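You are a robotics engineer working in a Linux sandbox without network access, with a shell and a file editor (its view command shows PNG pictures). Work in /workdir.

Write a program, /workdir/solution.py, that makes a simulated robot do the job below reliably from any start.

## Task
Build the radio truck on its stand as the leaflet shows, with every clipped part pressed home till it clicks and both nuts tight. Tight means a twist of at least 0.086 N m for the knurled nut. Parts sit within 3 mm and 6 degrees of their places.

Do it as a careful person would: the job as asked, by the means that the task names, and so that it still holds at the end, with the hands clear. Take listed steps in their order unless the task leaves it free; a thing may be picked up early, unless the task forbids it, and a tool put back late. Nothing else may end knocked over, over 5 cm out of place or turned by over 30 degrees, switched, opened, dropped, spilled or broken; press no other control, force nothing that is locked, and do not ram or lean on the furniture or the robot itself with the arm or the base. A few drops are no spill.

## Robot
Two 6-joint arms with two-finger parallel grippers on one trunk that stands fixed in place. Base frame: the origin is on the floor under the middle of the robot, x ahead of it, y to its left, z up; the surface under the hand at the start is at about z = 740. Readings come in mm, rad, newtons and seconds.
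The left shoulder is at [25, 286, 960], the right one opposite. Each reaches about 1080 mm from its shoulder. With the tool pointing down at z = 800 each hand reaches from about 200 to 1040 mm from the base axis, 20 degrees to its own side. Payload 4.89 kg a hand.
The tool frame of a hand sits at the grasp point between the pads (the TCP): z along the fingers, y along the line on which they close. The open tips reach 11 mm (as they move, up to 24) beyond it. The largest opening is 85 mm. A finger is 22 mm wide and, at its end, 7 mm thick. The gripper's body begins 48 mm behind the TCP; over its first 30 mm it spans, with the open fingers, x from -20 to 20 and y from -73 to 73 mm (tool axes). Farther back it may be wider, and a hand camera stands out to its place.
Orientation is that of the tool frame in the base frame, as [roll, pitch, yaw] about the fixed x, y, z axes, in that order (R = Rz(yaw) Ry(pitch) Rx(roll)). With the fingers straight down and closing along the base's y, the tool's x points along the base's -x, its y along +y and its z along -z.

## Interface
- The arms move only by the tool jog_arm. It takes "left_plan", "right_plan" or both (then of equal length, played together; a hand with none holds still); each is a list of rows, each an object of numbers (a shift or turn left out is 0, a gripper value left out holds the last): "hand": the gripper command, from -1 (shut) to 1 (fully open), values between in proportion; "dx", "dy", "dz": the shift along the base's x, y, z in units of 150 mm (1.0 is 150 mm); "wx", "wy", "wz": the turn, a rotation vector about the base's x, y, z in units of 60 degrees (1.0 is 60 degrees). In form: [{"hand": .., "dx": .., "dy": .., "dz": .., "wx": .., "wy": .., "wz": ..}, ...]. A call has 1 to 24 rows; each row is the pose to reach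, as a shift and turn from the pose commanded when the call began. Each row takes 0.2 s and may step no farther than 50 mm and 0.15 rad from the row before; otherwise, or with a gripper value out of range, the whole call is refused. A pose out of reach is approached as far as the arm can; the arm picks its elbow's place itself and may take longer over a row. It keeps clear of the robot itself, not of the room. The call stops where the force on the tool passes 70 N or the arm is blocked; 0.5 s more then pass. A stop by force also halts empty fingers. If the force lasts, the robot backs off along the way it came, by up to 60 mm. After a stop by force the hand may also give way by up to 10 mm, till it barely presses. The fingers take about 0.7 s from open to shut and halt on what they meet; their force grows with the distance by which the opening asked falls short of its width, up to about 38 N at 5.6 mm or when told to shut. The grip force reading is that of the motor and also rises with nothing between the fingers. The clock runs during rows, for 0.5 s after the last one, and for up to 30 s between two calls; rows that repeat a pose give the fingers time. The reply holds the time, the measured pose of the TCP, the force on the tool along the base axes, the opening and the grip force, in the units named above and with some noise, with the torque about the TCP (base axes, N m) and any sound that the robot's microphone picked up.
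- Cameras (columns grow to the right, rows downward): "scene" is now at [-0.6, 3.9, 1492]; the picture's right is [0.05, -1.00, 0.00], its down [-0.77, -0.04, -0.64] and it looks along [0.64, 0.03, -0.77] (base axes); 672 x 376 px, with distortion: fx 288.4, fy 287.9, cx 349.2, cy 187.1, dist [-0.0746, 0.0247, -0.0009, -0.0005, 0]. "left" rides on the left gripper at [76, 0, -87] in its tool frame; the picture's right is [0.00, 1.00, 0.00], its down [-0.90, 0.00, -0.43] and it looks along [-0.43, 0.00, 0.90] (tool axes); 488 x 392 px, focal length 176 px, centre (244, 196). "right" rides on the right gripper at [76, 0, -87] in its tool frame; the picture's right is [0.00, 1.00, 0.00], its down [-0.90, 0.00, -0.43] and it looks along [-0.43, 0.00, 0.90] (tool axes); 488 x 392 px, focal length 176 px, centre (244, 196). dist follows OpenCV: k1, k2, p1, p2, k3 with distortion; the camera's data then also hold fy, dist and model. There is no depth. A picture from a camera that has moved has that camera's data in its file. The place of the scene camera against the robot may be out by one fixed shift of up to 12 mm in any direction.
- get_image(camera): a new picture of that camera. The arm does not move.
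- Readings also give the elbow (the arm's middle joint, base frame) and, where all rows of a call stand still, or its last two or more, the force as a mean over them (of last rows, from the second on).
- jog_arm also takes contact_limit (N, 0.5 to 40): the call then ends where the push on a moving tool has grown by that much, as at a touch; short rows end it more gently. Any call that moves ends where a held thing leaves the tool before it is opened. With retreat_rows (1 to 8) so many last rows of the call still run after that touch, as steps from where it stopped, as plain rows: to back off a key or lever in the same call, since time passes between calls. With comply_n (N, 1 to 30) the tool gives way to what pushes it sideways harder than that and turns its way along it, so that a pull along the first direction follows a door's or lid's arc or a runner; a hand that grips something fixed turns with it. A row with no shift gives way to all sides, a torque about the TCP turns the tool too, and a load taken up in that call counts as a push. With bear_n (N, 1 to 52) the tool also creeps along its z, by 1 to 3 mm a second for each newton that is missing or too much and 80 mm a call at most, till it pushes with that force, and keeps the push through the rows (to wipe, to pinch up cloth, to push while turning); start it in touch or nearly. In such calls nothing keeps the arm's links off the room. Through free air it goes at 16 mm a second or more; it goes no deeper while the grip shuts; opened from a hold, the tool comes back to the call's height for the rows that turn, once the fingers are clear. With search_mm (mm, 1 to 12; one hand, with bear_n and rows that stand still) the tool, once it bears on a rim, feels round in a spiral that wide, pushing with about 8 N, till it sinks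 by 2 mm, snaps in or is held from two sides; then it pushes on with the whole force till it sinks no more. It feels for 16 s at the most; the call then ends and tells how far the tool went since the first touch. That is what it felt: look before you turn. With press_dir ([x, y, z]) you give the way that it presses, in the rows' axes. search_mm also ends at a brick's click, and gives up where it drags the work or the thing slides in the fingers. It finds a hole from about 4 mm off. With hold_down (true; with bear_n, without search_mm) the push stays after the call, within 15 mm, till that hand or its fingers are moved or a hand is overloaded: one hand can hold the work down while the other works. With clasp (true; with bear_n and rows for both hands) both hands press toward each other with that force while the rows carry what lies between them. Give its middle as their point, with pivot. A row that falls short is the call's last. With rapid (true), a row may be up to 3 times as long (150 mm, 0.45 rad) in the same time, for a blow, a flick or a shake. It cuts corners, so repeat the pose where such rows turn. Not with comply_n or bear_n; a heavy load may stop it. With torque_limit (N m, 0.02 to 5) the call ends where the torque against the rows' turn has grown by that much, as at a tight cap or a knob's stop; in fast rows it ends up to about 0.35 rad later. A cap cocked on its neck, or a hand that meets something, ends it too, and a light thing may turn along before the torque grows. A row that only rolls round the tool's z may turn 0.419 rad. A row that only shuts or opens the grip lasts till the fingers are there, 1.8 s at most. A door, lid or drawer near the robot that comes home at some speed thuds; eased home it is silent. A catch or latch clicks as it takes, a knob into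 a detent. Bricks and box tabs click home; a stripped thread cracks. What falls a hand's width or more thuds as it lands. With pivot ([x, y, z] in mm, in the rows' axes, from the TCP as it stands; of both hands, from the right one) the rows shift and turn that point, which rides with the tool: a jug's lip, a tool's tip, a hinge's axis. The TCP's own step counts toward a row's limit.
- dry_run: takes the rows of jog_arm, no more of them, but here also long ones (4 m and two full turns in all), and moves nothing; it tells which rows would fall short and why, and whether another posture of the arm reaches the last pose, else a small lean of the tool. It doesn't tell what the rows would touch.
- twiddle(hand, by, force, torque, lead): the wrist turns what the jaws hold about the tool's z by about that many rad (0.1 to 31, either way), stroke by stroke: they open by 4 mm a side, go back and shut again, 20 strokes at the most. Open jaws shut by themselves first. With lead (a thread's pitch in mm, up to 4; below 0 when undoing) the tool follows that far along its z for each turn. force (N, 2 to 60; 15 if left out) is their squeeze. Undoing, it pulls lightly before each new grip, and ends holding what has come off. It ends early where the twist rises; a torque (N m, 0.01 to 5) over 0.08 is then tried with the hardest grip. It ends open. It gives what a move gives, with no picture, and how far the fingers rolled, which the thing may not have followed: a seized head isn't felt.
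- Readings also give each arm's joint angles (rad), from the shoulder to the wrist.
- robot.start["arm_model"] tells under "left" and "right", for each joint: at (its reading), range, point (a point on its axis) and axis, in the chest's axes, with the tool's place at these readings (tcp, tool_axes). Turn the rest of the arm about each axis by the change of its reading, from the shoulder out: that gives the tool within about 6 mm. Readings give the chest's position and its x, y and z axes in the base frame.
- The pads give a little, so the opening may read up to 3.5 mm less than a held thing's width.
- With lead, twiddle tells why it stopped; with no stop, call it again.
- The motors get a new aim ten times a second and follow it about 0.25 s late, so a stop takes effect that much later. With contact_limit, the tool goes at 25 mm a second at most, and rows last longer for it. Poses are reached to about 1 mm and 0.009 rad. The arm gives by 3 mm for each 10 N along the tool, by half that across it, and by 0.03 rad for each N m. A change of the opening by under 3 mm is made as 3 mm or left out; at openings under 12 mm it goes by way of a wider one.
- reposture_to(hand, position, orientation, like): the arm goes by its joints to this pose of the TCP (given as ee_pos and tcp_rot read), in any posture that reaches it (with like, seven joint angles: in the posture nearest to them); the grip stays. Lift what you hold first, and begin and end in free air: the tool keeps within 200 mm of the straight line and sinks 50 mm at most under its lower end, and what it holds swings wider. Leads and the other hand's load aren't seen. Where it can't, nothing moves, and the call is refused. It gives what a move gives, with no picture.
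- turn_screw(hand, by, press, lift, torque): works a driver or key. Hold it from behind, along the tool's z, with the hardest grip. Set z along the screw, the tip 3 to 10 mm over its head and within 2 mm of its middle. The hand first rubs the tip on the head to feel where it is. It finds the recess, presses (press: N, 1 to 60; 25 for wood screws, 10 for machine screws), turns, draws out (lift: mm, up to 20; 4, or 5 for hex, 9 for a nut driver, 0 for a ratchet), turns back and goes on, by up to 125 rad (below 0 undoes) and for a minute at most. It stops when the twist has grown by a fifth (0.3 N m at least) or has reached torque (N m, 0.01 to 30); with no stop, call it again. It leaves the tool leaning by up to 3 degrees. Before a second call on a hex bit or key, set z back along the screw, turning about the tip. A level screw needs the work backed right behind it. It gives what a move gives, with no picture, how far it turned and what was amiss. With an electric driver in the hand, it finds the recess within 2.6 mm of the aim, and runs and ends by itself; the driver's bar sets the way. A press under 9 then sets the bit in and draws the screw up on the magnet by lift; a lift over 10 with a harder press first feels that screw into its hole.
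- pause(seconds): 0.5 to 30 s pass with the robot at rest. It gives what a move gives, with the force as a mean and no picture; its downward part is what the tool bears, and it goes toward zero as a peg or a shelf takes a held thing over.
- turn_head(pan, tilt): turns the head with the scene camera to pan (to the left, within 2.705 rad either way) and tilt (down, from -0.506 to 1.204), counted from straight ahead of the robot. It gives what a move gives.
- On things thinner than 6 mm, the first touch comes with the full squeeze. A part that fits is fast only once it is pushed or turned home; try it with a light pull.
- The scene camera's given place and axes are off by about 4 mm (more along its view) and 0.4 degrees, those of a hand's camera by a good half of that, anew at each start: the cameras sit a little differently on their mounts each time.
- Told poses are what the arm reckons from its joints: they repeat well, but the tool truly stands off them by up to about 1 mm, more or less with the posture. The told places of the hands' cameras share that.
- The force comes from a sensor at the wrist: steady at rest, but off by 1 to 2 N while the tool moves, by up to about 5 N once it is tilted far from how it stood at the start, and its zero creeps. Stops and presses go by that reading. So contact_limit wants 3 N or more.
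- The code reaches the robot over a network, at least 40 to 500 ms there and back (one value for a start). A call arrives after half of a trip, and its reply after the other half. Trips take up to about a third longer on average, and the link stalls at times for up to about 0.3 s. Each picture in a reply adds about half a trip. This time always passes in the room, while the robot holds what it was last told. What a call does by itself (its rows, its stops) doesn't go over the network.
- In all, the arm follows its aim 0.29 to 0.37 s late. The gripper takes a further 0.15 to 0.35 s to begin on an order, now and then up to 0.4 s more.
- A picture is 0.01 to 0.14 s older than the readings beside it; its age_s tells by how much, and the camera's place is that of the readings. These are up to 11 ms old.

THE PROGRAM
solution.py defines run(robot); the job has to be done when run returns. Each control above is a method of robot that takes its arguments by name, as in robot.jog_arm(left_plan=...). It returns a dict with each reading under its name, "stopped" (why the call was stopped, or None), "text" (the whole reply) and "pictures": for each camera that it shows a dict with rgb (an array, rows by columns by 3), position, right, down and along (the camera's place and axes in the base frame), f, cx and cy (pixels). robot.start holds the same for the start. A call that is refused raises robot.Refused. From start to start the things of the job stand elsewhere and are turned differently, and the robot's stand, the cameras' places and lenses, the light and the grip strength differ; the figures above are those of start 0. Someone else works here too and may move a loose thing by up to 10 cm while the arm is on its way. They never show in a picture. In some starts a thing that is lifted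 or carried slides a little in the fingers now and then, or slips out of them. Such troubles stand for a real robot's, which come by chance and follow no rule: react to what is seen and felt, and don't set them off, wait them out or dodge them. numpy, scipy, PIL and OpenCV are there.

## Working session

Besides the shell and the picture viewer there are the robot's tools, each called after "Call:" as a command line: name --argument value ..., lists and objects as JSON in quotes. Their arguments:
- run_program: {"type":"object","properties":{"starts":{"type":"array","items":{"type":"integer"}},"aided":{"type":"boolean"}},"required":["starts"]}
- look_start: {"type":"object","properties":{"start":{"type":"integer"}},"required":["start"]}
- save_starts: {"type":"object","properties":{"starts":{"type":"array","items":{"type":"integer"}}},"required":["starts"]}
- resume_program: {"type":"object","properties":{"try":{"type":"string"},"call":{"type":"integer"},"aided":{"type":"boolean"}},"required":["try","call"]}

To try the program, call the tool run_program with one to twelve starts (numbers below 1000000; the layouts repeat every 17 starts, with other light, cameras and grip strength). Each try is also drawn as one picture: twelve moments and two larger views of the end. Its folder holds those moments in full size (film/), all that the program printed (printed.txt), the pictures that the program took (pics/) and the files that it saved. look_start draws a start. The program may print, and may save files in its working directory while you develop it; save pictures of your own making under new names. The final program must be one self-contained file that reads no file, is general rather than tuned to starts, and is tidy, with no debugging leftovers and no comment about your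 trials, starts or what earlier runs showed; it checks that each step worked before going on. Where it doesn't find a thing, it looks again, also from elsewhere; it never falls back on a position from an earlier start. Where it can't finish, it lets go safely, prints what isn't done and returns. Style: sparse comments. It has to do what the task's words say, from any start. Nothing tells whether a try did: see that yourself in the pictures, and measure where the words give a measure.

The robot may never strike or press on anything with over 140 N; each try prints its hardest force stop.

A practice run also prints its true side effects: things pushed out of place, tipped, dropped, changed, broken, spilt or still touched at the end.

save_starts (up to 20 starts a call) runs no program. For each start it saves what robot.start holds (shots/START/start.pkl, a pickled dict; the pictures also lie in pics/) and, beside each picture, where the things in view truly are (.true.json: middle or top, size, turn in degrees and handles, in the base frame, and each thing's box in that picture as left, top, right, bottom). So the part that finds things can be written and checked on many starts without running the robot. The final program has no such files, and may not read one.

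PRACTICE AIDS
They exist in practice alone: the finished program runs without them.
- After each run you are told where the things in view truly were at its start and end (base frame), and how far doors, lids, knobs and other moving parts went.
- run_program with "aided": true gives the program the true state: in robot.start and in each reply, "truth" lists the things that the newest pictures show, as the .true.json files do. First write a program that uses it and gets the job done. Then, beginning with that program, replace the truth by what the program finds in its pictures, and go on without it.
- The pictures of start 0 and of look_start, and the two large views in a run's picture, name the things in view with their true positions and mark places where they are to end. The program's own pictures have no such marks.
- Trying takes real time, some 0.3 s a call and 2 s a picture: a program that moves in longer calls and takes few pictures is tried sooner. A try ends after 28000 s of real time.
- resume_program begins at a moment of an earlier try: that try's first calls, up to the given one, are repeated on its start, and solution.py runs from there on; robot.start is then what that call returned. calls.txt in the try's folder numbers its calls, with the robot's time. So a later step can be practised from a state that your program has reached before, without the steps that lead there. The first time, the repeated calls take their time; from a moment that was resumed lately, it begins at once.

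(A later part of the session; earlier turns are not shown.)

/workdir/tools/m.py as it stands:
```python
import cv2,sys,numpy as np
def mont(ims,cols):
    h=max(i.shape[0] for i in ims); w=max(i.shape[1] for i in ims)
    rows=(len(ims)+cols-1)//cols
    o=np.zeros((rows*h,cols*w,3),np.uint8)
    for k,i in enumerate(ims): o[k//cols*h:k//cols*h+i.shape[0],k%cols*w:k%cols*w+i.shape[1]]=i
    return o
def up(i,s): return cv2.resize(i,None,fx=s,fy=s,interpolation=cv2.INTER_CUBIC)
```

View /workdir/v/b.png

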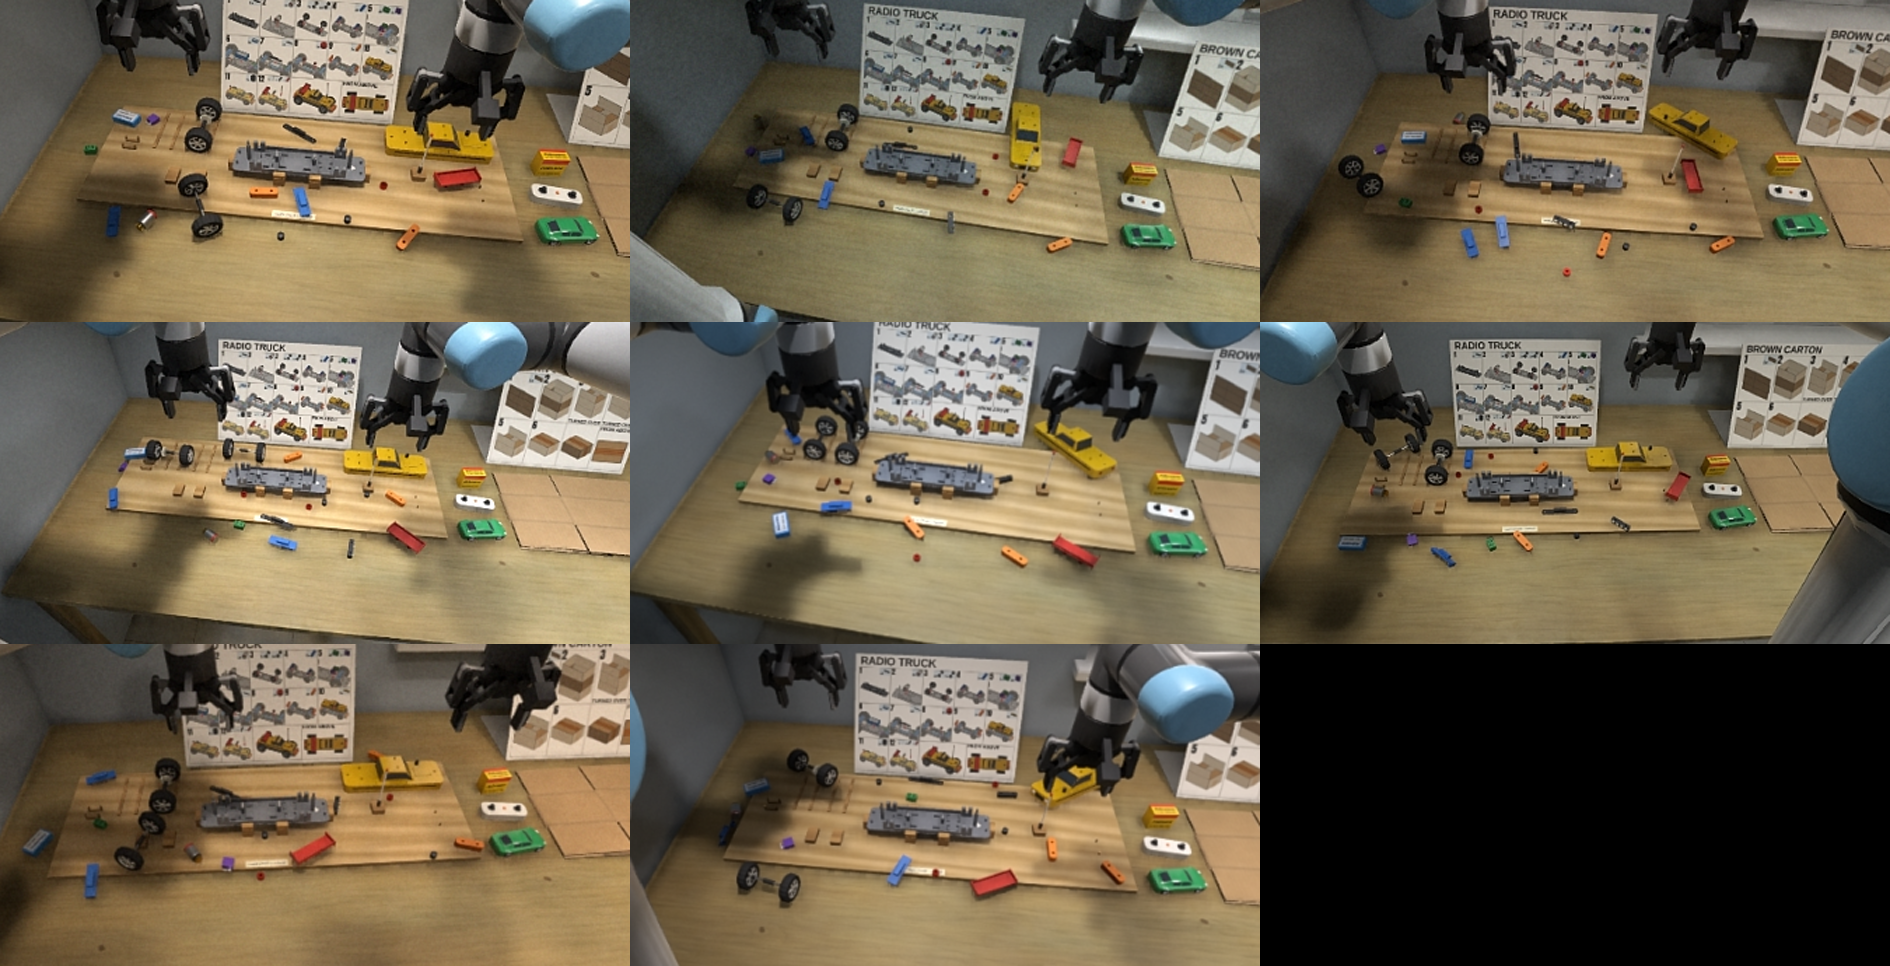

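```bash
cd /workdir; cat > tools/geo.py <<'E'
import numpy as np, cv2, json, pickle
def loadpic(path):
    d=json.load(open(path.replace('.png','.json')))
    for k in ('position','right','down','along'): d[k]=np.array(d[k],float)
    d['rgb']=cv2.imread(path)[...,::-1].copy()
    return d
def ray(p,uv):
    uv=np.array(uv,float).reshape(-1,2)
    K=np.array([[p['f'],0,p['cx']],[0,p.get('fy',p['f']),p['cy']],[0,0,1]])
    n=cv2.undistortPoints(uv[:,None],K,np.array(p.get('dist',np.zeros(5)),float))[:,0]
    return n[:,:1]*p['right']+n[:,1:]*p['down']+p['along']
def onz(p,uv,z):
    r=ray(p,uv); return p['position']+r*((z-p['position'][2])/r[:,2])[:,None]
E
python3 -c "
import sys; sys.path.insert(0,'tools')
from geo import *
p=loadpic('shots/0/pics/000_scene.png')
print(onz(p,[[285,160],[397,161]],740))
print(p['position'],ray(p,[[403,76]]))
p=loadpic('shots/0/pics/000_left.png')
print(onz(p,[[488-595/3,392-460/3],[488-1057/3,392-460/3]],740))
print(onz(p,[[488-700/3,392-605/3],[488-1105/3,392-695/3]],780))
print(onz(p,[[488-355/3,392-475/3],[488-215/3,392-850/3]],754))
"

```

```text
[[ 749.31825717  276.60126844  740.        ]
 [ 762.92331659 -137.81421126  740.        ]]
[-6.000e-01  3.900e+00  1.492e+03] [[ 0.94945835 -0.14571341 -0.51543054]]
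[[ 782.5797624   285.45628645  740.        ]
 [ 781.68424809 -145.59226634  740.        ]]
[[617.09682836 181.01049903 780.        ]
 [550.33547428 -94.11068547 780.        ]]
[[754.9176719  492.13077436 754.        ]
 [456.82598027 490.76577761 754.        ]]
```

```bash
cd /workdir; cat > tools/x0.py <<'E'
import numpy as np, pickle, time
from scipy.spatial.transform import Rotation as Rot
def eul(r): return Rot.from_euler('xyz',r).as_matrix()
def rv(v): return Rot.from_rotvec(v).as_matrix()
def Rz(d): return rv([0,0,np.radians(d)])
def Ry(d): return rv([0,np.radians(d),0])
def Rx(d): return rv([np.radians(d),0,0])
DOWN=np.diag([-1.,1,-1])
CAM=np.array([76.,0,-87])
class X:
    def __init__(s,robot):
        s.r=robot; s.last=robot.start; s.log=[]
    def pose(s,h):
        return np.array(s.last[h+'_ee_pos']),eul(s.last[h+'_tcp_rot'])
    def move(s,h,p=None,R=None,g=None,step=45,hold=0,**kw):
        p0,R0=s.pose(h)
        p=p0 if p is None else np.array(p,float); R=R0 if R is None else R
        d=p-p0; w=Rot.from_matrix(R@R0.T).as_rotvec()
        n=max(1,int(np.ceil(max(np.linalg.norm(d)/step,np.linalg.norm(w)/.14))))
        k=0
        while k<n:
            m=min(24-hold,n-k); rows=[]
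            for i in range(1,m+1):
                a=d*i/n/150; b=w*i/n/np.radians(60)
                row=dict(dx=a[0],dy=a[1],dz=a[2],wx=b[0],wy=b[1],wz=b[2])
                if g is not None: row['hand']=g
                rows.append(row)
            rows+=[rows[-1]]*hold
            s.last=s.r.jog_arm(**{h+'_plan':rows},**kw); k+=m
            if s.last['stopped']: print('STOP',s.last['stopped']); break
        return s.last
    def pic(s,h,tag=''):
        r=s.r.get_image(camera=h); p=r['pictures'][h]
        s.log.append(dict(tag=tag,hand=h,pic=p,pose=s.pose(h),opening=s.last.get(h+'_opening'),truth=r.get('truth')))
        return p
    def save(s): pickle.dump(s.log,open('log.pkl','wb'))
E
cat tools/x0.py > solution.py; cat >> solution.py <<'E'
def run(robot):
    x=X(robot)
    print(robot.start.get('truth'))
    r=x.move('right',[450,-450,1050])
    print(r['text']); print(r.keys(), r['pictures'].keys())
    r=robot.get_image(camera='scene'); print(r['text'], r.keys())
    r=x.move('left',g=1)
    for z,xx in ((960,735),(870,715),(800,700)):
        for y in ((210,120,30,-60) if z!=870 else (-60,30,120,210)):
            R=Ry(-40)@DOWN
            r=x.move('left',[xx,y,z+20],R)
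            print(r['left_ee_pos'],r['left_tcp_rot'],r['left_wrist_force'],r['time'])
            x.pic('left','leaf')
    x.move('left',[560,40,900],DOWN)
    for y in (160,100,40,-20,-80):
        r=x.move('left',[630,y,850],DOWN); x.pic('left','ch')
        print(r['left_ee_pos'],r['left_tcp_rot'],r['left_wrist_force'],r['time'])
    x.move('left',[560,40,1000],DOWN)
    x.save()
E
```

```text
(no output)
```

Call:
run_program --starts '[0]' --aided true

```text
start 0: the program ran to its end; ended at 48 s after 39 calls; force stops 0; side effects: none; picture: runs/003_start0/film.png
truly, at the start (base frame, mm): geared axle middle [643.0, 257.0, 784.0], turned -7.0 degrees; plain axle middle [546.0, 477.0, 778.0], turned -17.0 degrees; battery pack middle [450.0, 255.0, 762.0], turned 134.0 degrees; battery strap middle [750.0, 391.0, 760.0], turned -97.0 degrees; truck body middle [783.0, -307.0, 780.0], turned -119.0 degrees; truck motor middle [472.0, 368.0, 766.0], turned 88.0 degrees; axle keeper middle [499.0, 95.0, 766.0], turned 31.0 degrees; axle keeper middle [467.0, 470.0, 759.0], turned 171.0 degrees; steering servo middle [427.0, 333.0, 755.0], turned 109.0 degrees; receiver middle [429.0, 75.0, 748.0], turned 174.0 degrees; knurled nut middle [406.0, -38.0, 746.0], turned 69.0 degrees; knurled nut middle [639.0, -17.0, 760.0], turned 81.0 degrees; bumper middle [559.0, -204.0, 762.0], turned 159.0 degrees; bumper middle [449.0, -282.0, 760.0], turned -71.0 degrees; post stopper middle [640.0, -230.0, 761.0], turned 103.0 degrees; post stopper middle [495.0, -32.0, 761.0], turned 117.0 degrees
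truly, at the end (base frame, mm): geared axle middle [645.0, 246.0, 784.0], turned -7.0 degrees; plain axle middle [546.0, 472.0, 778.0], turned -15.0 degrees; battery pack middle [422.0, 234.0, 749.0], turned 105.0 degrees; battery strap middle [749.0, 380.0, 760.0], turned -98.0 degrees; truck body middle [787.0, -320.0, 779.0], turned -115.0 degrees; truck motor middle [472.0, 362.0, 766.0], turned 89.0 degrees; axle keeper middle [500.0, 82.0, 766.0], turned 31.0 degrees; axle keeper middle [468.0, 462.0, 759.0], turned 174.0 degrees; steering servo middle [427.0, 333.0, 755.0], turned 109.0 degrees; receiver middle [429.0, 75.0, 748.0], turned 174.0 degrees; knurled nut middle [406.0, -38.0, 746.0], turned 69.0 degrees; knurled nut middle [639.0, -28.0, 760.0], turned 81.0 degrees; bumper middle [559.0, -215.0, 762.0], turned 159.0 degrees; bumper middle [446.0, -292.0, 759.0], turned -80.0 degrees; post stopper middle [640.0, -241.0, 761.0], turned 103.0 degrees; post stopper middle [495.0, -44.0, 761.0], turned 116.0 degrees
117.0, 'tilt': 0, 'foot_top_z': [754.0, 767.0]}]
time: 2.0
left_ee_pos: [538.0, 157.2, 1046.5]
left_tcp_rot: [3.142, 0.0, -3.141]
left_wrist_force: [0.0, -0.3, -0.1]
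left_torque: [0.03, 0.01, 0.0]
left_opening: 85.3
left_gripper_force: 0.1
left_joint angles: [0.255, 0.113, 0.0, 1.7, 1.813, 1.571, 0.255]
left_elbow: [105.1, 401.1, 1381.9]
right_ee_pos: [449.4, -449.5, 1050.1]
right_tcp_rot: [3.138, 0.002, 3.14]
right_wrist_force: [0.5, 0.5, 0.1]
right_torque: [-0.07, 0.08, 0.01]
right_opening: 85.3
right_gripper_force: 0.1
right_joint angles: [-0.429, -0.281, 0.0, 2.049, 1.768, 1.567, -0.428]
right_elbow: [-44.8, -365.0, 1368.1]
right joints allow a turn about the tool's z of: [3.491, -2.618]
chest position: [-0.0, -0.0, 960.1]
chest axes: [[1.0, -0.0001, 0.0], [0.0001, 1.0, 0.0001], [0.0, -0.0001, 1.0]]
head pan, tilt: [0.045, 0.873]
dict_keys(['stopped', 'text', 'time', 'left_ee_pos', 'left_tcp_rot', 'left_wrist_force', 'left_torque', 'left_opening', 'left_gripper_force', 'left_joint angles', 'left_elbow', 'right_ee_pos', 'right_tcp_rot', 'right_wrist_force', 'right_torque', 'right_opening', 'right_gripper_force', 'right_joint angles', 'right_elbow', "right joints allow a turn about the tool's z of", 'chest position', 'chest axes', 'head pan, tilt', 'truth', 'pictures']) dict_keys([])
taken dict_keys(['stopped', 'text', 'taken', 'truth', 'pictures'])
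[734.9, 210.0, 981.1] [-3.142, 0.693, 3.14] [-1.3, -0.4, 1.5] 6.1
[734.8, 120.3, 979.0] [3.14, 0.703, 3.14] [-1.5, 0.0, 1.0] 8.5
[735.1, 29.3, 979.6] [3.14, 0.702, 3.14] [-1.1, -0.3, 1.0] 10.9
[734.9, -59.5, 980.1] [3.14, 0.693, 3.14] [-0.8, -0.3, 1.3] 13.1
[715.1, -59.7, 890.5] [3.142, 0.695, 3.14] [-1.3, -0.5, 1.8] 15.6
[714.6, 29.0, 889.1] [-3.14, 0.705, -3.136] [-1.2, -0.6, 1.1] 17.8
[715.8, 120.5, 890.4] [-3.14, 0.696, 3.14] [-1.2, -0.7, 1.4] 20.2
[714.6, 210.3, 889.8] [-3.138, 0.696, -3.141] [-1.8, -0.4, 1.8] 22.4
[700.0, 209.6, 820.8] [-3.138, 0.698, -3.137] [-0.7, -0.2, 1.5] 24.6
[699.6, 120.2, 819.9] [3.134, 0.691, 3.128] [-1.9, 0.8, 2.4] 26.8
[700.4, 30.0, 820.0] [-3.14, 0.707, -3.126] [-1.3, -0.2, 1.3] 29.2
[700.3, -59.8, 819.9] [-3.142, 0.696, 3.14] [-1.6, -0.1, 1.1] 31.6
[630.0, 160.5, 849.6] [3.14, -0.004, -3.14] [0.1, -0.2, 0.2] 36.5
[630.0, 99.3, 850.4] [3.136, -0.002, -3.14] [0.0, 0.0, 0.0] 38.7
[629.8, 39.8, 849.6] [-3.14, -0.003, -3.14] [0.1, 0.1, 0.0] 41.0
[629.8, -19.8, 849.9] [-3.14, 0.003, -3.138] [-0.1, -0.2, 0.3] 43.2
[630.2, -80.1, 850.0] [3.14, 0.002, 3.136] [-0.4, -0.2, -0.4] 45.4
```

```bash
cd /workdir; ls runs/003_start0 runs/003_start0/*; cat runs/003_start0/calls.txt | head -20; python3 -c "
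import sys,pickle; sys.path.insert(0,'tools')
from m import *
L=pickle.load(open('runs/003_start0/log.pkl','rb'))
ims=[l['pic']['rgb'][::-1,::-1,::-1] for l in L]
cv2.imwrite('v/a.png',mont(ims[:12],4))
cv2.imwrite('v/b.png',mont([up(i,1.4) for i in ims[12:]],3))
"
```

```text
runs/003_start0/calls.txt
runs/003_start0/film.png
runs/003_start0/log.pkl
runs/003_start0/printed.txt
runs/003_start0/solution.py

runs/003_start0:
calls.txt
film
film.png
log.pkl
pics
printed.txt
solution.py

runs/003_start0/film:
00_0s.png
01_2s.png
02_8s.png
03_8s.png
04_14s.png
05_20s.png
06_27s.png
07_32s.png
08_39s.png
09_39s.png
10_45s.png
11_48s.png

runs/003_start0/pics:
000_left.json
000_left.png
000_right.json
000_right.png
000_scene.json
000_scene.png
002_scene.json
002_scene.png
005_left.json
005_left.png
008_left.json
008_left.png
010_left.json
010_left.png
012_left.json
012_left.png
015_left.json
015_left.png
017_left.json
017_left.png
020_left.json
020_left.png
022_left.json
022_left.png
024_left.json
024_left.png
027_left.json
027_left.png
029_left.json
029_left.png
031_left.json
031_left.png
035_left.json
035_left.png
038_left.json
038_left.png
040_left.json
040_left.png
042_left.json
042_left.png
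045_left.json
045_left.png
1 2.0 s jog_arm
2 2.4 s get_image
3 4.0 s jog_arm
4 6.1 s jog_arm
5 6.5 s get_image
6 8.5 s jog_arm
7 9.0 s get_image
8 10.9 s jog_arm
9 11.3 s get_image
10 13.1 s jog_arm
11 13.5 s get_image
12 15.6 s jog_arm
13 16.1 s get_image
14 17.8 s jog_arm
15 18.3 s get_image
16 20.2 s jog_arm
17 20.7 s get_image
18 22.4 s jog_arm
19 22.9 s get_image
20 24.6 s jog_arm
```

View /workdir/v/a.png

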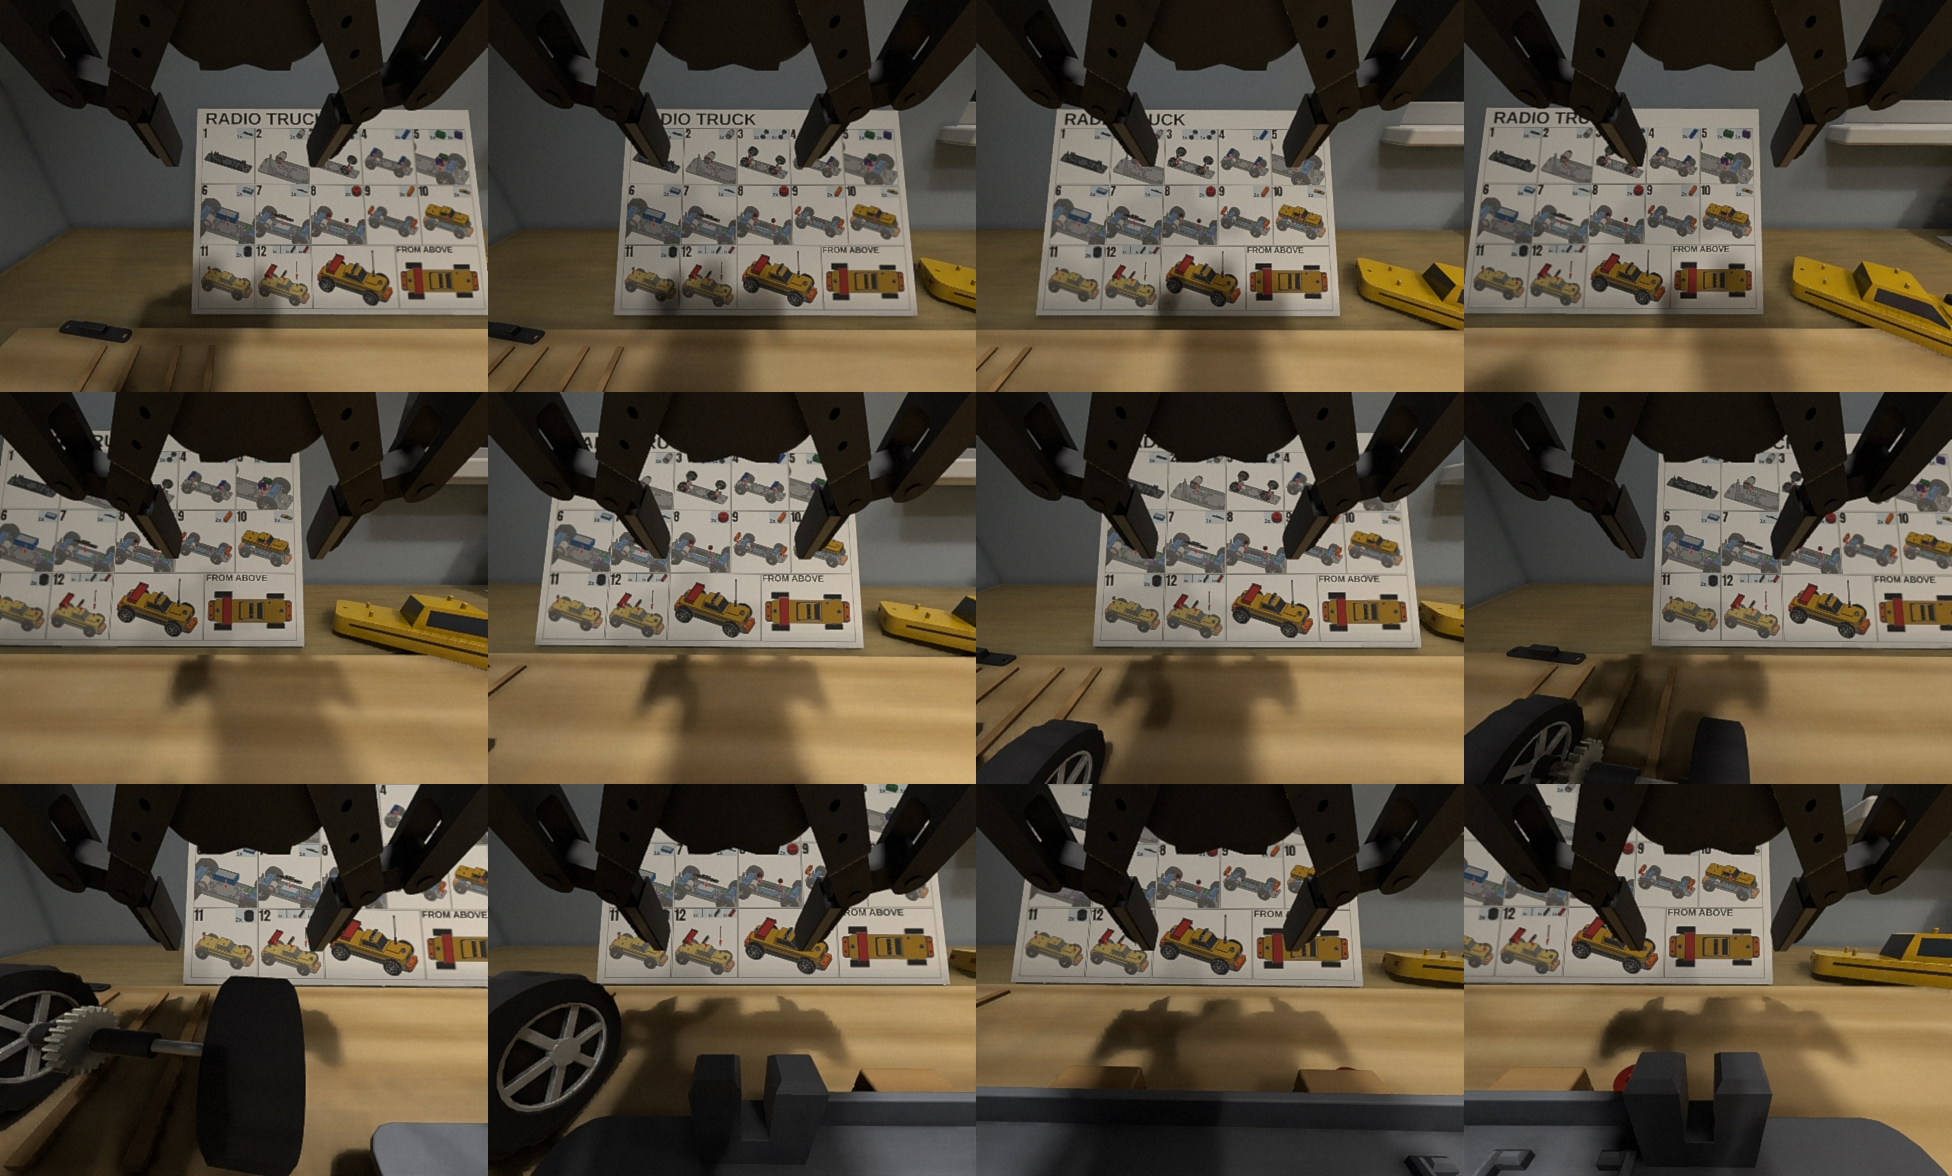

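View /workdir/runs/003_start0/film.png

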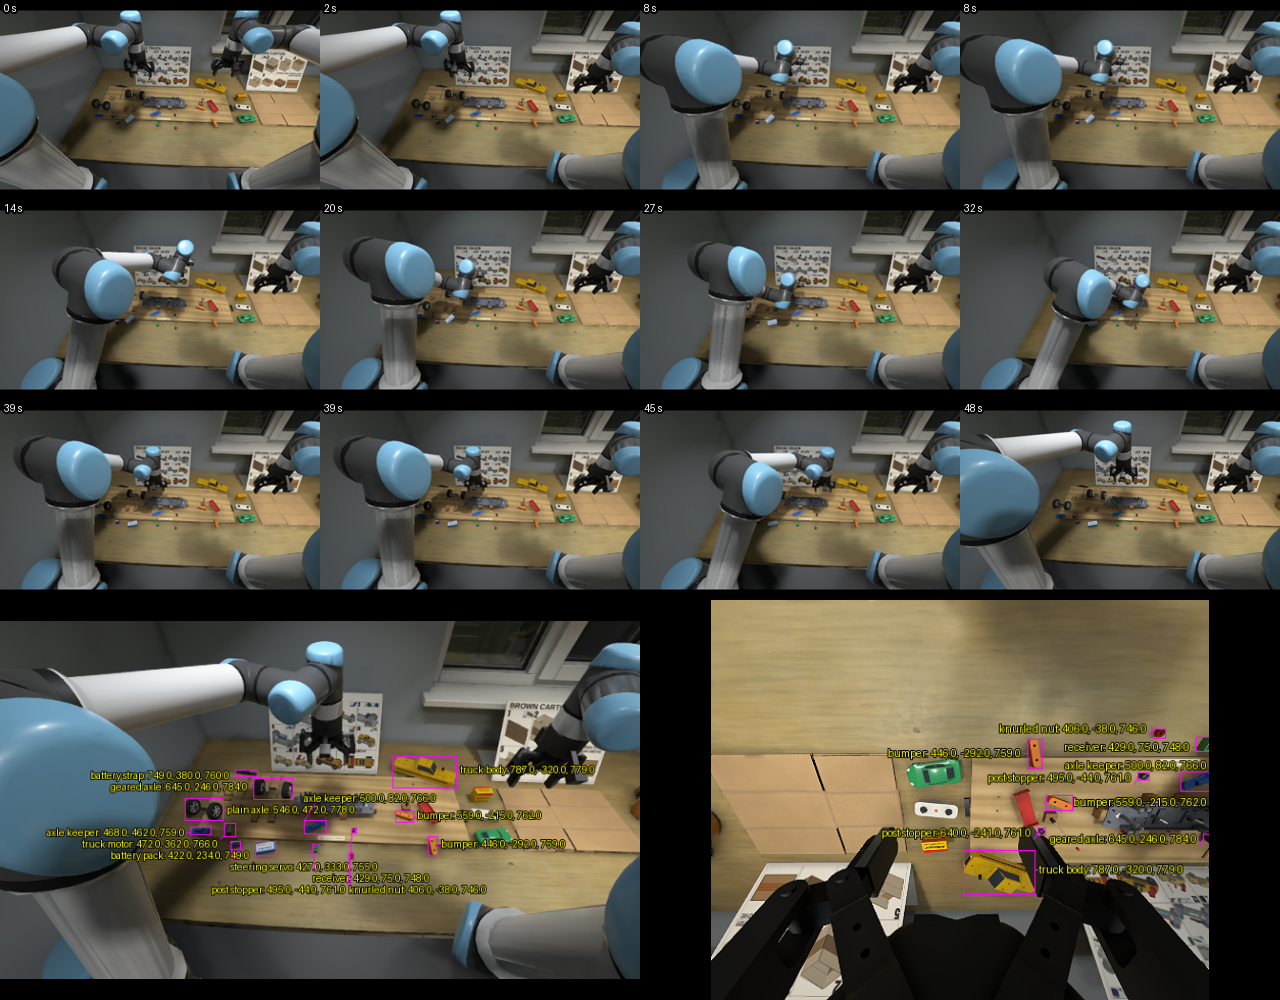

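```bash
cd /workdir; cat >> tools/geo.py <<'E'
def tri(obs):
    A=np.zeros((3,3)); b=np.zeros(3)
    for p,uv in obs:
        r=ray(p,uv)[0]; r/=np.linalg.norm(r); M=np.eye(3)-np.outer(r,r); A+=M; b+=M@p['position']
    return np.linalg.solve(A,b)
def proj(p,X):
    d=np.array(X,float)-p['position']; z=d@p['along']
    return np.stack([p['cx']+p['f']*(d@p['right'])/z,p['cy']+p['f']*(d@p['down'])/z],-1)
E
python3 -c "
import sys,pickle; sys.path.insert(0,'tools')
from geo import *
L=pickle.load(open('runs/003_start0/log.pkl','rb'))
def f(k,u,v): return (L[k]['pic'],[487-(u-488*(k%4)),391-(v-392*(k//4))])
print(tri([f(0,197,109),f(3,1487,108)]))
print(tri([f(0,192,313),f(3,1464,313),f(2,1036,315),f(1,614,315)][::2]+[f(1,614,315)]))
print(tri([f(1,916,315),f(3,1762,313)]))
print(tri([f(1,893,109),f(3,1759,109)]))
"

```

```text
[ 927.38108666  281.63057291 1006.29595666]
[774.12052045 280.81874133 747.96511703]
[ 775.87094136 -137.17225251  742.97271376]
[ 940.04615945 -145.39206987 1005.72651447]
```

```bash
cd /workdir; cat tools/x0.py > solution.py; cat >> solution.py <<'E'
def run(robot):
    x=X(robot)
    r=x.move('right',[450,-450,1050])
    x.move('left',[600,100,1050],Rz(-100)@DOWN)
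    x.move('left',[650,100,1050],Rz(-178)@DOWN)
    n=np.array([-.852,0,.523]); up=np.array([.523,0,.852]); o=np.array([775,0,745.])
    R=Ry(-38)@Rz(-178)@DOWN
    for k,s in enumerate((235,150,75)):
        ys=[232,152,72,-8,-88]
        for y in (ys if k!=1 else ys[::-1]):
            c=o+up*(s+12)+n*(85 if k<2 else 90)+[0,y,0]
            p=c-R@CAM
            if k==2:
                R=Ry(-45)@Rz(-178)@DOWN
                c=o+up*(s+25)+n*100+[0,y,0]; p=c-R@CAM
            r=x.move('left',p,R,contact_limit=None) if 0 else x.move('left',p,R)
            print(p.round(),r['left_ee_pos'],r['left_tcp_rot'],r['left_wrist_force'],r['left_joint angles'])
            x.pic('left','leaf')
    x.move('left',[650,40,1000],Rz(-178)@DOWN)
    x.save()
E
python3 - <<'E'
exec(open('/workdir/tools/x0.py').read())
n=np.array([-.852,0,.523]); up=np.array([.523,0,.852]); o=np.array([775,0,745.])
for a,s,d in ((-38,162,85),(-45,100,100)):
    R=Ry(a)@Rz(-178)@DOWN; c=o+up*s+n*d; p=c-R@CAM; print(p,(p-o)@n)
E
```

```text
[781.01621373  -2.65236175 812.16029568] 29.999020544433876
[749.91091162  -2.65236175 767.27433169] 33.02537877570356
```

Call:
run_program --starts '[0]'

```text
start 0: the program ran to its end; ended at 47 s after 34 calls; force stops 0; side effects: none; picture: runs/004_start0/film.png
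truly, at the start (base frame, mm): geared axle middle [643.0, 257.0, 784.0], turned -7.0 degrees; plain axle middle [546.0, 477.0, 778.0], turned -17.0 degrees; battery pack middle [450.0, 255.0, 762.0], turned 134.0 degrees; battery strap middle [750.0, 391.0, 760.0], turned -97.0 degrees; truck body middle [783.0, -307.0, 780.0], turned -119.0 degrees; truck motor middle [472.0, 368.0, 766.0], turned 88.0 degrees; axle keeper middle [499.0, 95.0, 766.0], turned 31.0 degrees; axle keeper middle [467.0, 470.0, 759.0], turned 171.0 degrees; steering servo middle [427.0, 333.0, 755.0], turned 109.0 degrees; receiver middle [429.0, 75.0, 748.0], turned 174.0 degrees; knurled nut middle [406.0, -38.0, 746.0], turned 69.0 degrees; knurled nut middle [639.0, -17.0, 760.0], turned 81.0 degrees; bumper middle [559.0, -204.0, 762.0], turned 159.0 degrees; bumper middle [449.0, -282.0, 760.0], turned -71.0 degrees; post stopper middle [640.0, -230.0, 761.0], turned 103.0 degrees; post stopper middle [495.0, -32.0, 761.0], turned 117.0 degrees
truly, at the end (base frame, mm): geared axle middle [627.0, 248.0, 784.0], turned -16.0 degrees; plain axle middle [546.0, 474.0, 778.0], turned -16.0 degrees; battery pack middle [433.0, 246.0, 756.0], turned 110.0 degrees; battery strap middle [750.0, 381.0, 760.0], turned -97.0 degrees; truck body middle [789.0, -318.0, 779.0], turned -114.0 degrees; truck motor middle [473.0, 364.0, 766.0], turned 89.0 degrees; axle keeper middle [500.0, 86.0, 766.0], turned 31.0 degrees; axle keeper middle [468.0, 465.0, 759.0], turned 171.0 degrees; steering servo middle [427.0, 333.0, 755.0], turned 109.0 degrees; receiver middle [429.0, 75.0, 748.0], turned 174.0 degrees; knurled nut middle [406.0, -38.0, 746.0], turned 69.0 degrees; bumper middle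 [561.0, -214.0, 762.0], turned 159.0 degrees; bumper middle [448.0, -289.0, 759.0], turned -77.0 degrees; post stopper middle [641.0, -240.0, 761.0], turned 104.0 degrees; post stopper middle [496.0, -42.0, 761.0], turned 118.0 degrees; spoiler middle [580.0, -321.0, 771.0], turned 112.0 degrees
[825. 229. 885.] [824.8, 229.5, 885.1] [3.114, -0.663, 0.042] [-1.0, -0.1, 1.1] [0.091, 0.689, 0.0, 1.653, 3.004, 1.625, -3.037]
[825. 149. 885.] [825.8, 149.4, 884.3] [3.117, -0.665, 0.042] [-1.4, 0.1, 1.0] [0.213, 0.74, 0.0, 1.553, 2.948, 1.703, -2.939]
[825.  69. 885.] [825.2, 68.6, 884.4] [3.112, -0.663, 0.046] [-1.3, 0.1, 0.7] [0.328, 0.803, 0.0, 1.426, 2.868, 1.77, -2.845]
[825. -11. 885.] [825.9, -10.4, 884.5] [3.109, -0.663, 0.051] [-1.6, -0.2, 1.0] [0.429, 0.885, 0.0, 1.258, 2.761, 1.829, -2.756]
[825. -91. 885.] [825.1, -90.8, 885.1] [3.119, -0.663, 0.035] [-1.3, -0.1, 1.3] [0.524, 0.988, 0.0, 1.044, 2.627, 1.883, -2.688]
[781. -91. 812.] [781.3, -90.9, 811.8] [3.117, -0.667, 0.044] [-1.4, -0.3, 1.5] [0.553, 1.014, 0.0, 1.21, 2.812, 1.904, -2.653]
[781. -11. 812.] [780.6, -10.3, 812.1] [3.107, -0.661, 0.047] [-0.7, -0.4, 1.2] [0.456, 0.92, 0.0, 1.417, 2.95, 1.84, -2.737]
[781.  69. 812.] [781.5, 68.7, 812.0] [3.119, -0.662, 0.042] [-1.2, -0.9, 0.9] [0.351, 0.853, 0.0, 1.571, 3.054, 1.785, -2.827]
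[781. 149. 812.] [780.6, 149.5, 812.6] [3.11, -0.663, 0.047] [-0.8, -0.4, 1.0] [0.227, 0.798, 0.0, 1.703, 3.152, 1.707, -2.923]
[781. 229. 812.] [781.0, 229.7, 812.2] [3.108, -0.663, 0.047] [-1.2, -0.6, 1.1] [0.096, 0.759, 0.0, 1.798, 3.218, 1.627, -3.028]
[750. 229. 767.] [750.3, 229.4, 770.0] [3.114, -0.78, 0.045] [-0.5, -0.7, 6.6] [0.108, 0.862, 0.0, 1.904, 3.543, 1.651, -3.032]
[750. 149. 767.] [749.8, 151.2, 769.3] [3.135, -0.792, 0.037] [-1.0, 5.0, 9.8] [0.255, 0.899, 0.0, 1.806, 3.478, 1.77, -2.934]
[750.  69. 767.] [750.2, 70.8, 770.0] [3.117, -0.792, 0.043] [-0.8, 8.6, 15.8] [0.379, 0.939, 0.0, 1.681, 3.374, 1.845, -2.838]
STOP stopped in row 2 (left hand): the arm was blocked (forearm on something outside); the commanded pose is now the measured one
[750. -11. 767.] [749.3, 51.7, 775.6] [3.121, -0.789, 0.042] [-1.4, -0.6, 1.0] [0.41, 0.937, 0.0, 1.651, 3.33, 1.866, -2.813]
STOP stopped in row 3 (left hand): the arm was blocked (forearm on something outside); the commanded pose is now the measured one
[750. -91. 767.] [747.4, 47.1, 781.7] [3.121, -0.789, 0.042] [-0.8, -0.6, 1.0] [0.417, 0.925, 0.0, 1.651, 3.318, 1.871, -2.808]
```

```bash
cd /workdir; cat > /tmp/leaf.py <<'E'
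import sys,pickle; sys.path.insert(0,'tools')
from m import *
from geo import *
L=pickle.load(open('runs/004_start0/log.pkl','rb'))
n=np.array([-.852,0,.523]); up_=np.array([.523,0,.852]); o=np.array([775,0,745.])
ims=[]
for l in L[:13]:
    p=l['pic']; c=p['position']; s0=(c-o)@up_-12; y0=c[1]
    S=7
    u,v=np.meshgrid(np.arange(100*S)/S-50,np.arange(100*S)/S-50)
    X=o+np.array([0,1,0])*(y0-u[...,None])+up_*(s0-v[...,None])
    m=proj(p,X).astype(np.float32)
    im=cv2.remap(p['rgb'][...,::-1],m[...,0],m[...,1],cv2.INTER_CUBIC)
    im=np.clip(im*(230/np.percentile(im,90)),0,255).astype(np.uint8)
    ims.append(im)
cv2.imwrite('v/a.png',mont(ims[:5],3))
cv2.imwrite('v/b.png',mont(ims[5:10][::-1],3))
cv2.imwrite('v/c.png',mont([up(l['pic']['rgb'][...,::-1],2) for l in L[10:14]],2))
E
python3 /tmp/leaf.py
```

```text
(no output)
```

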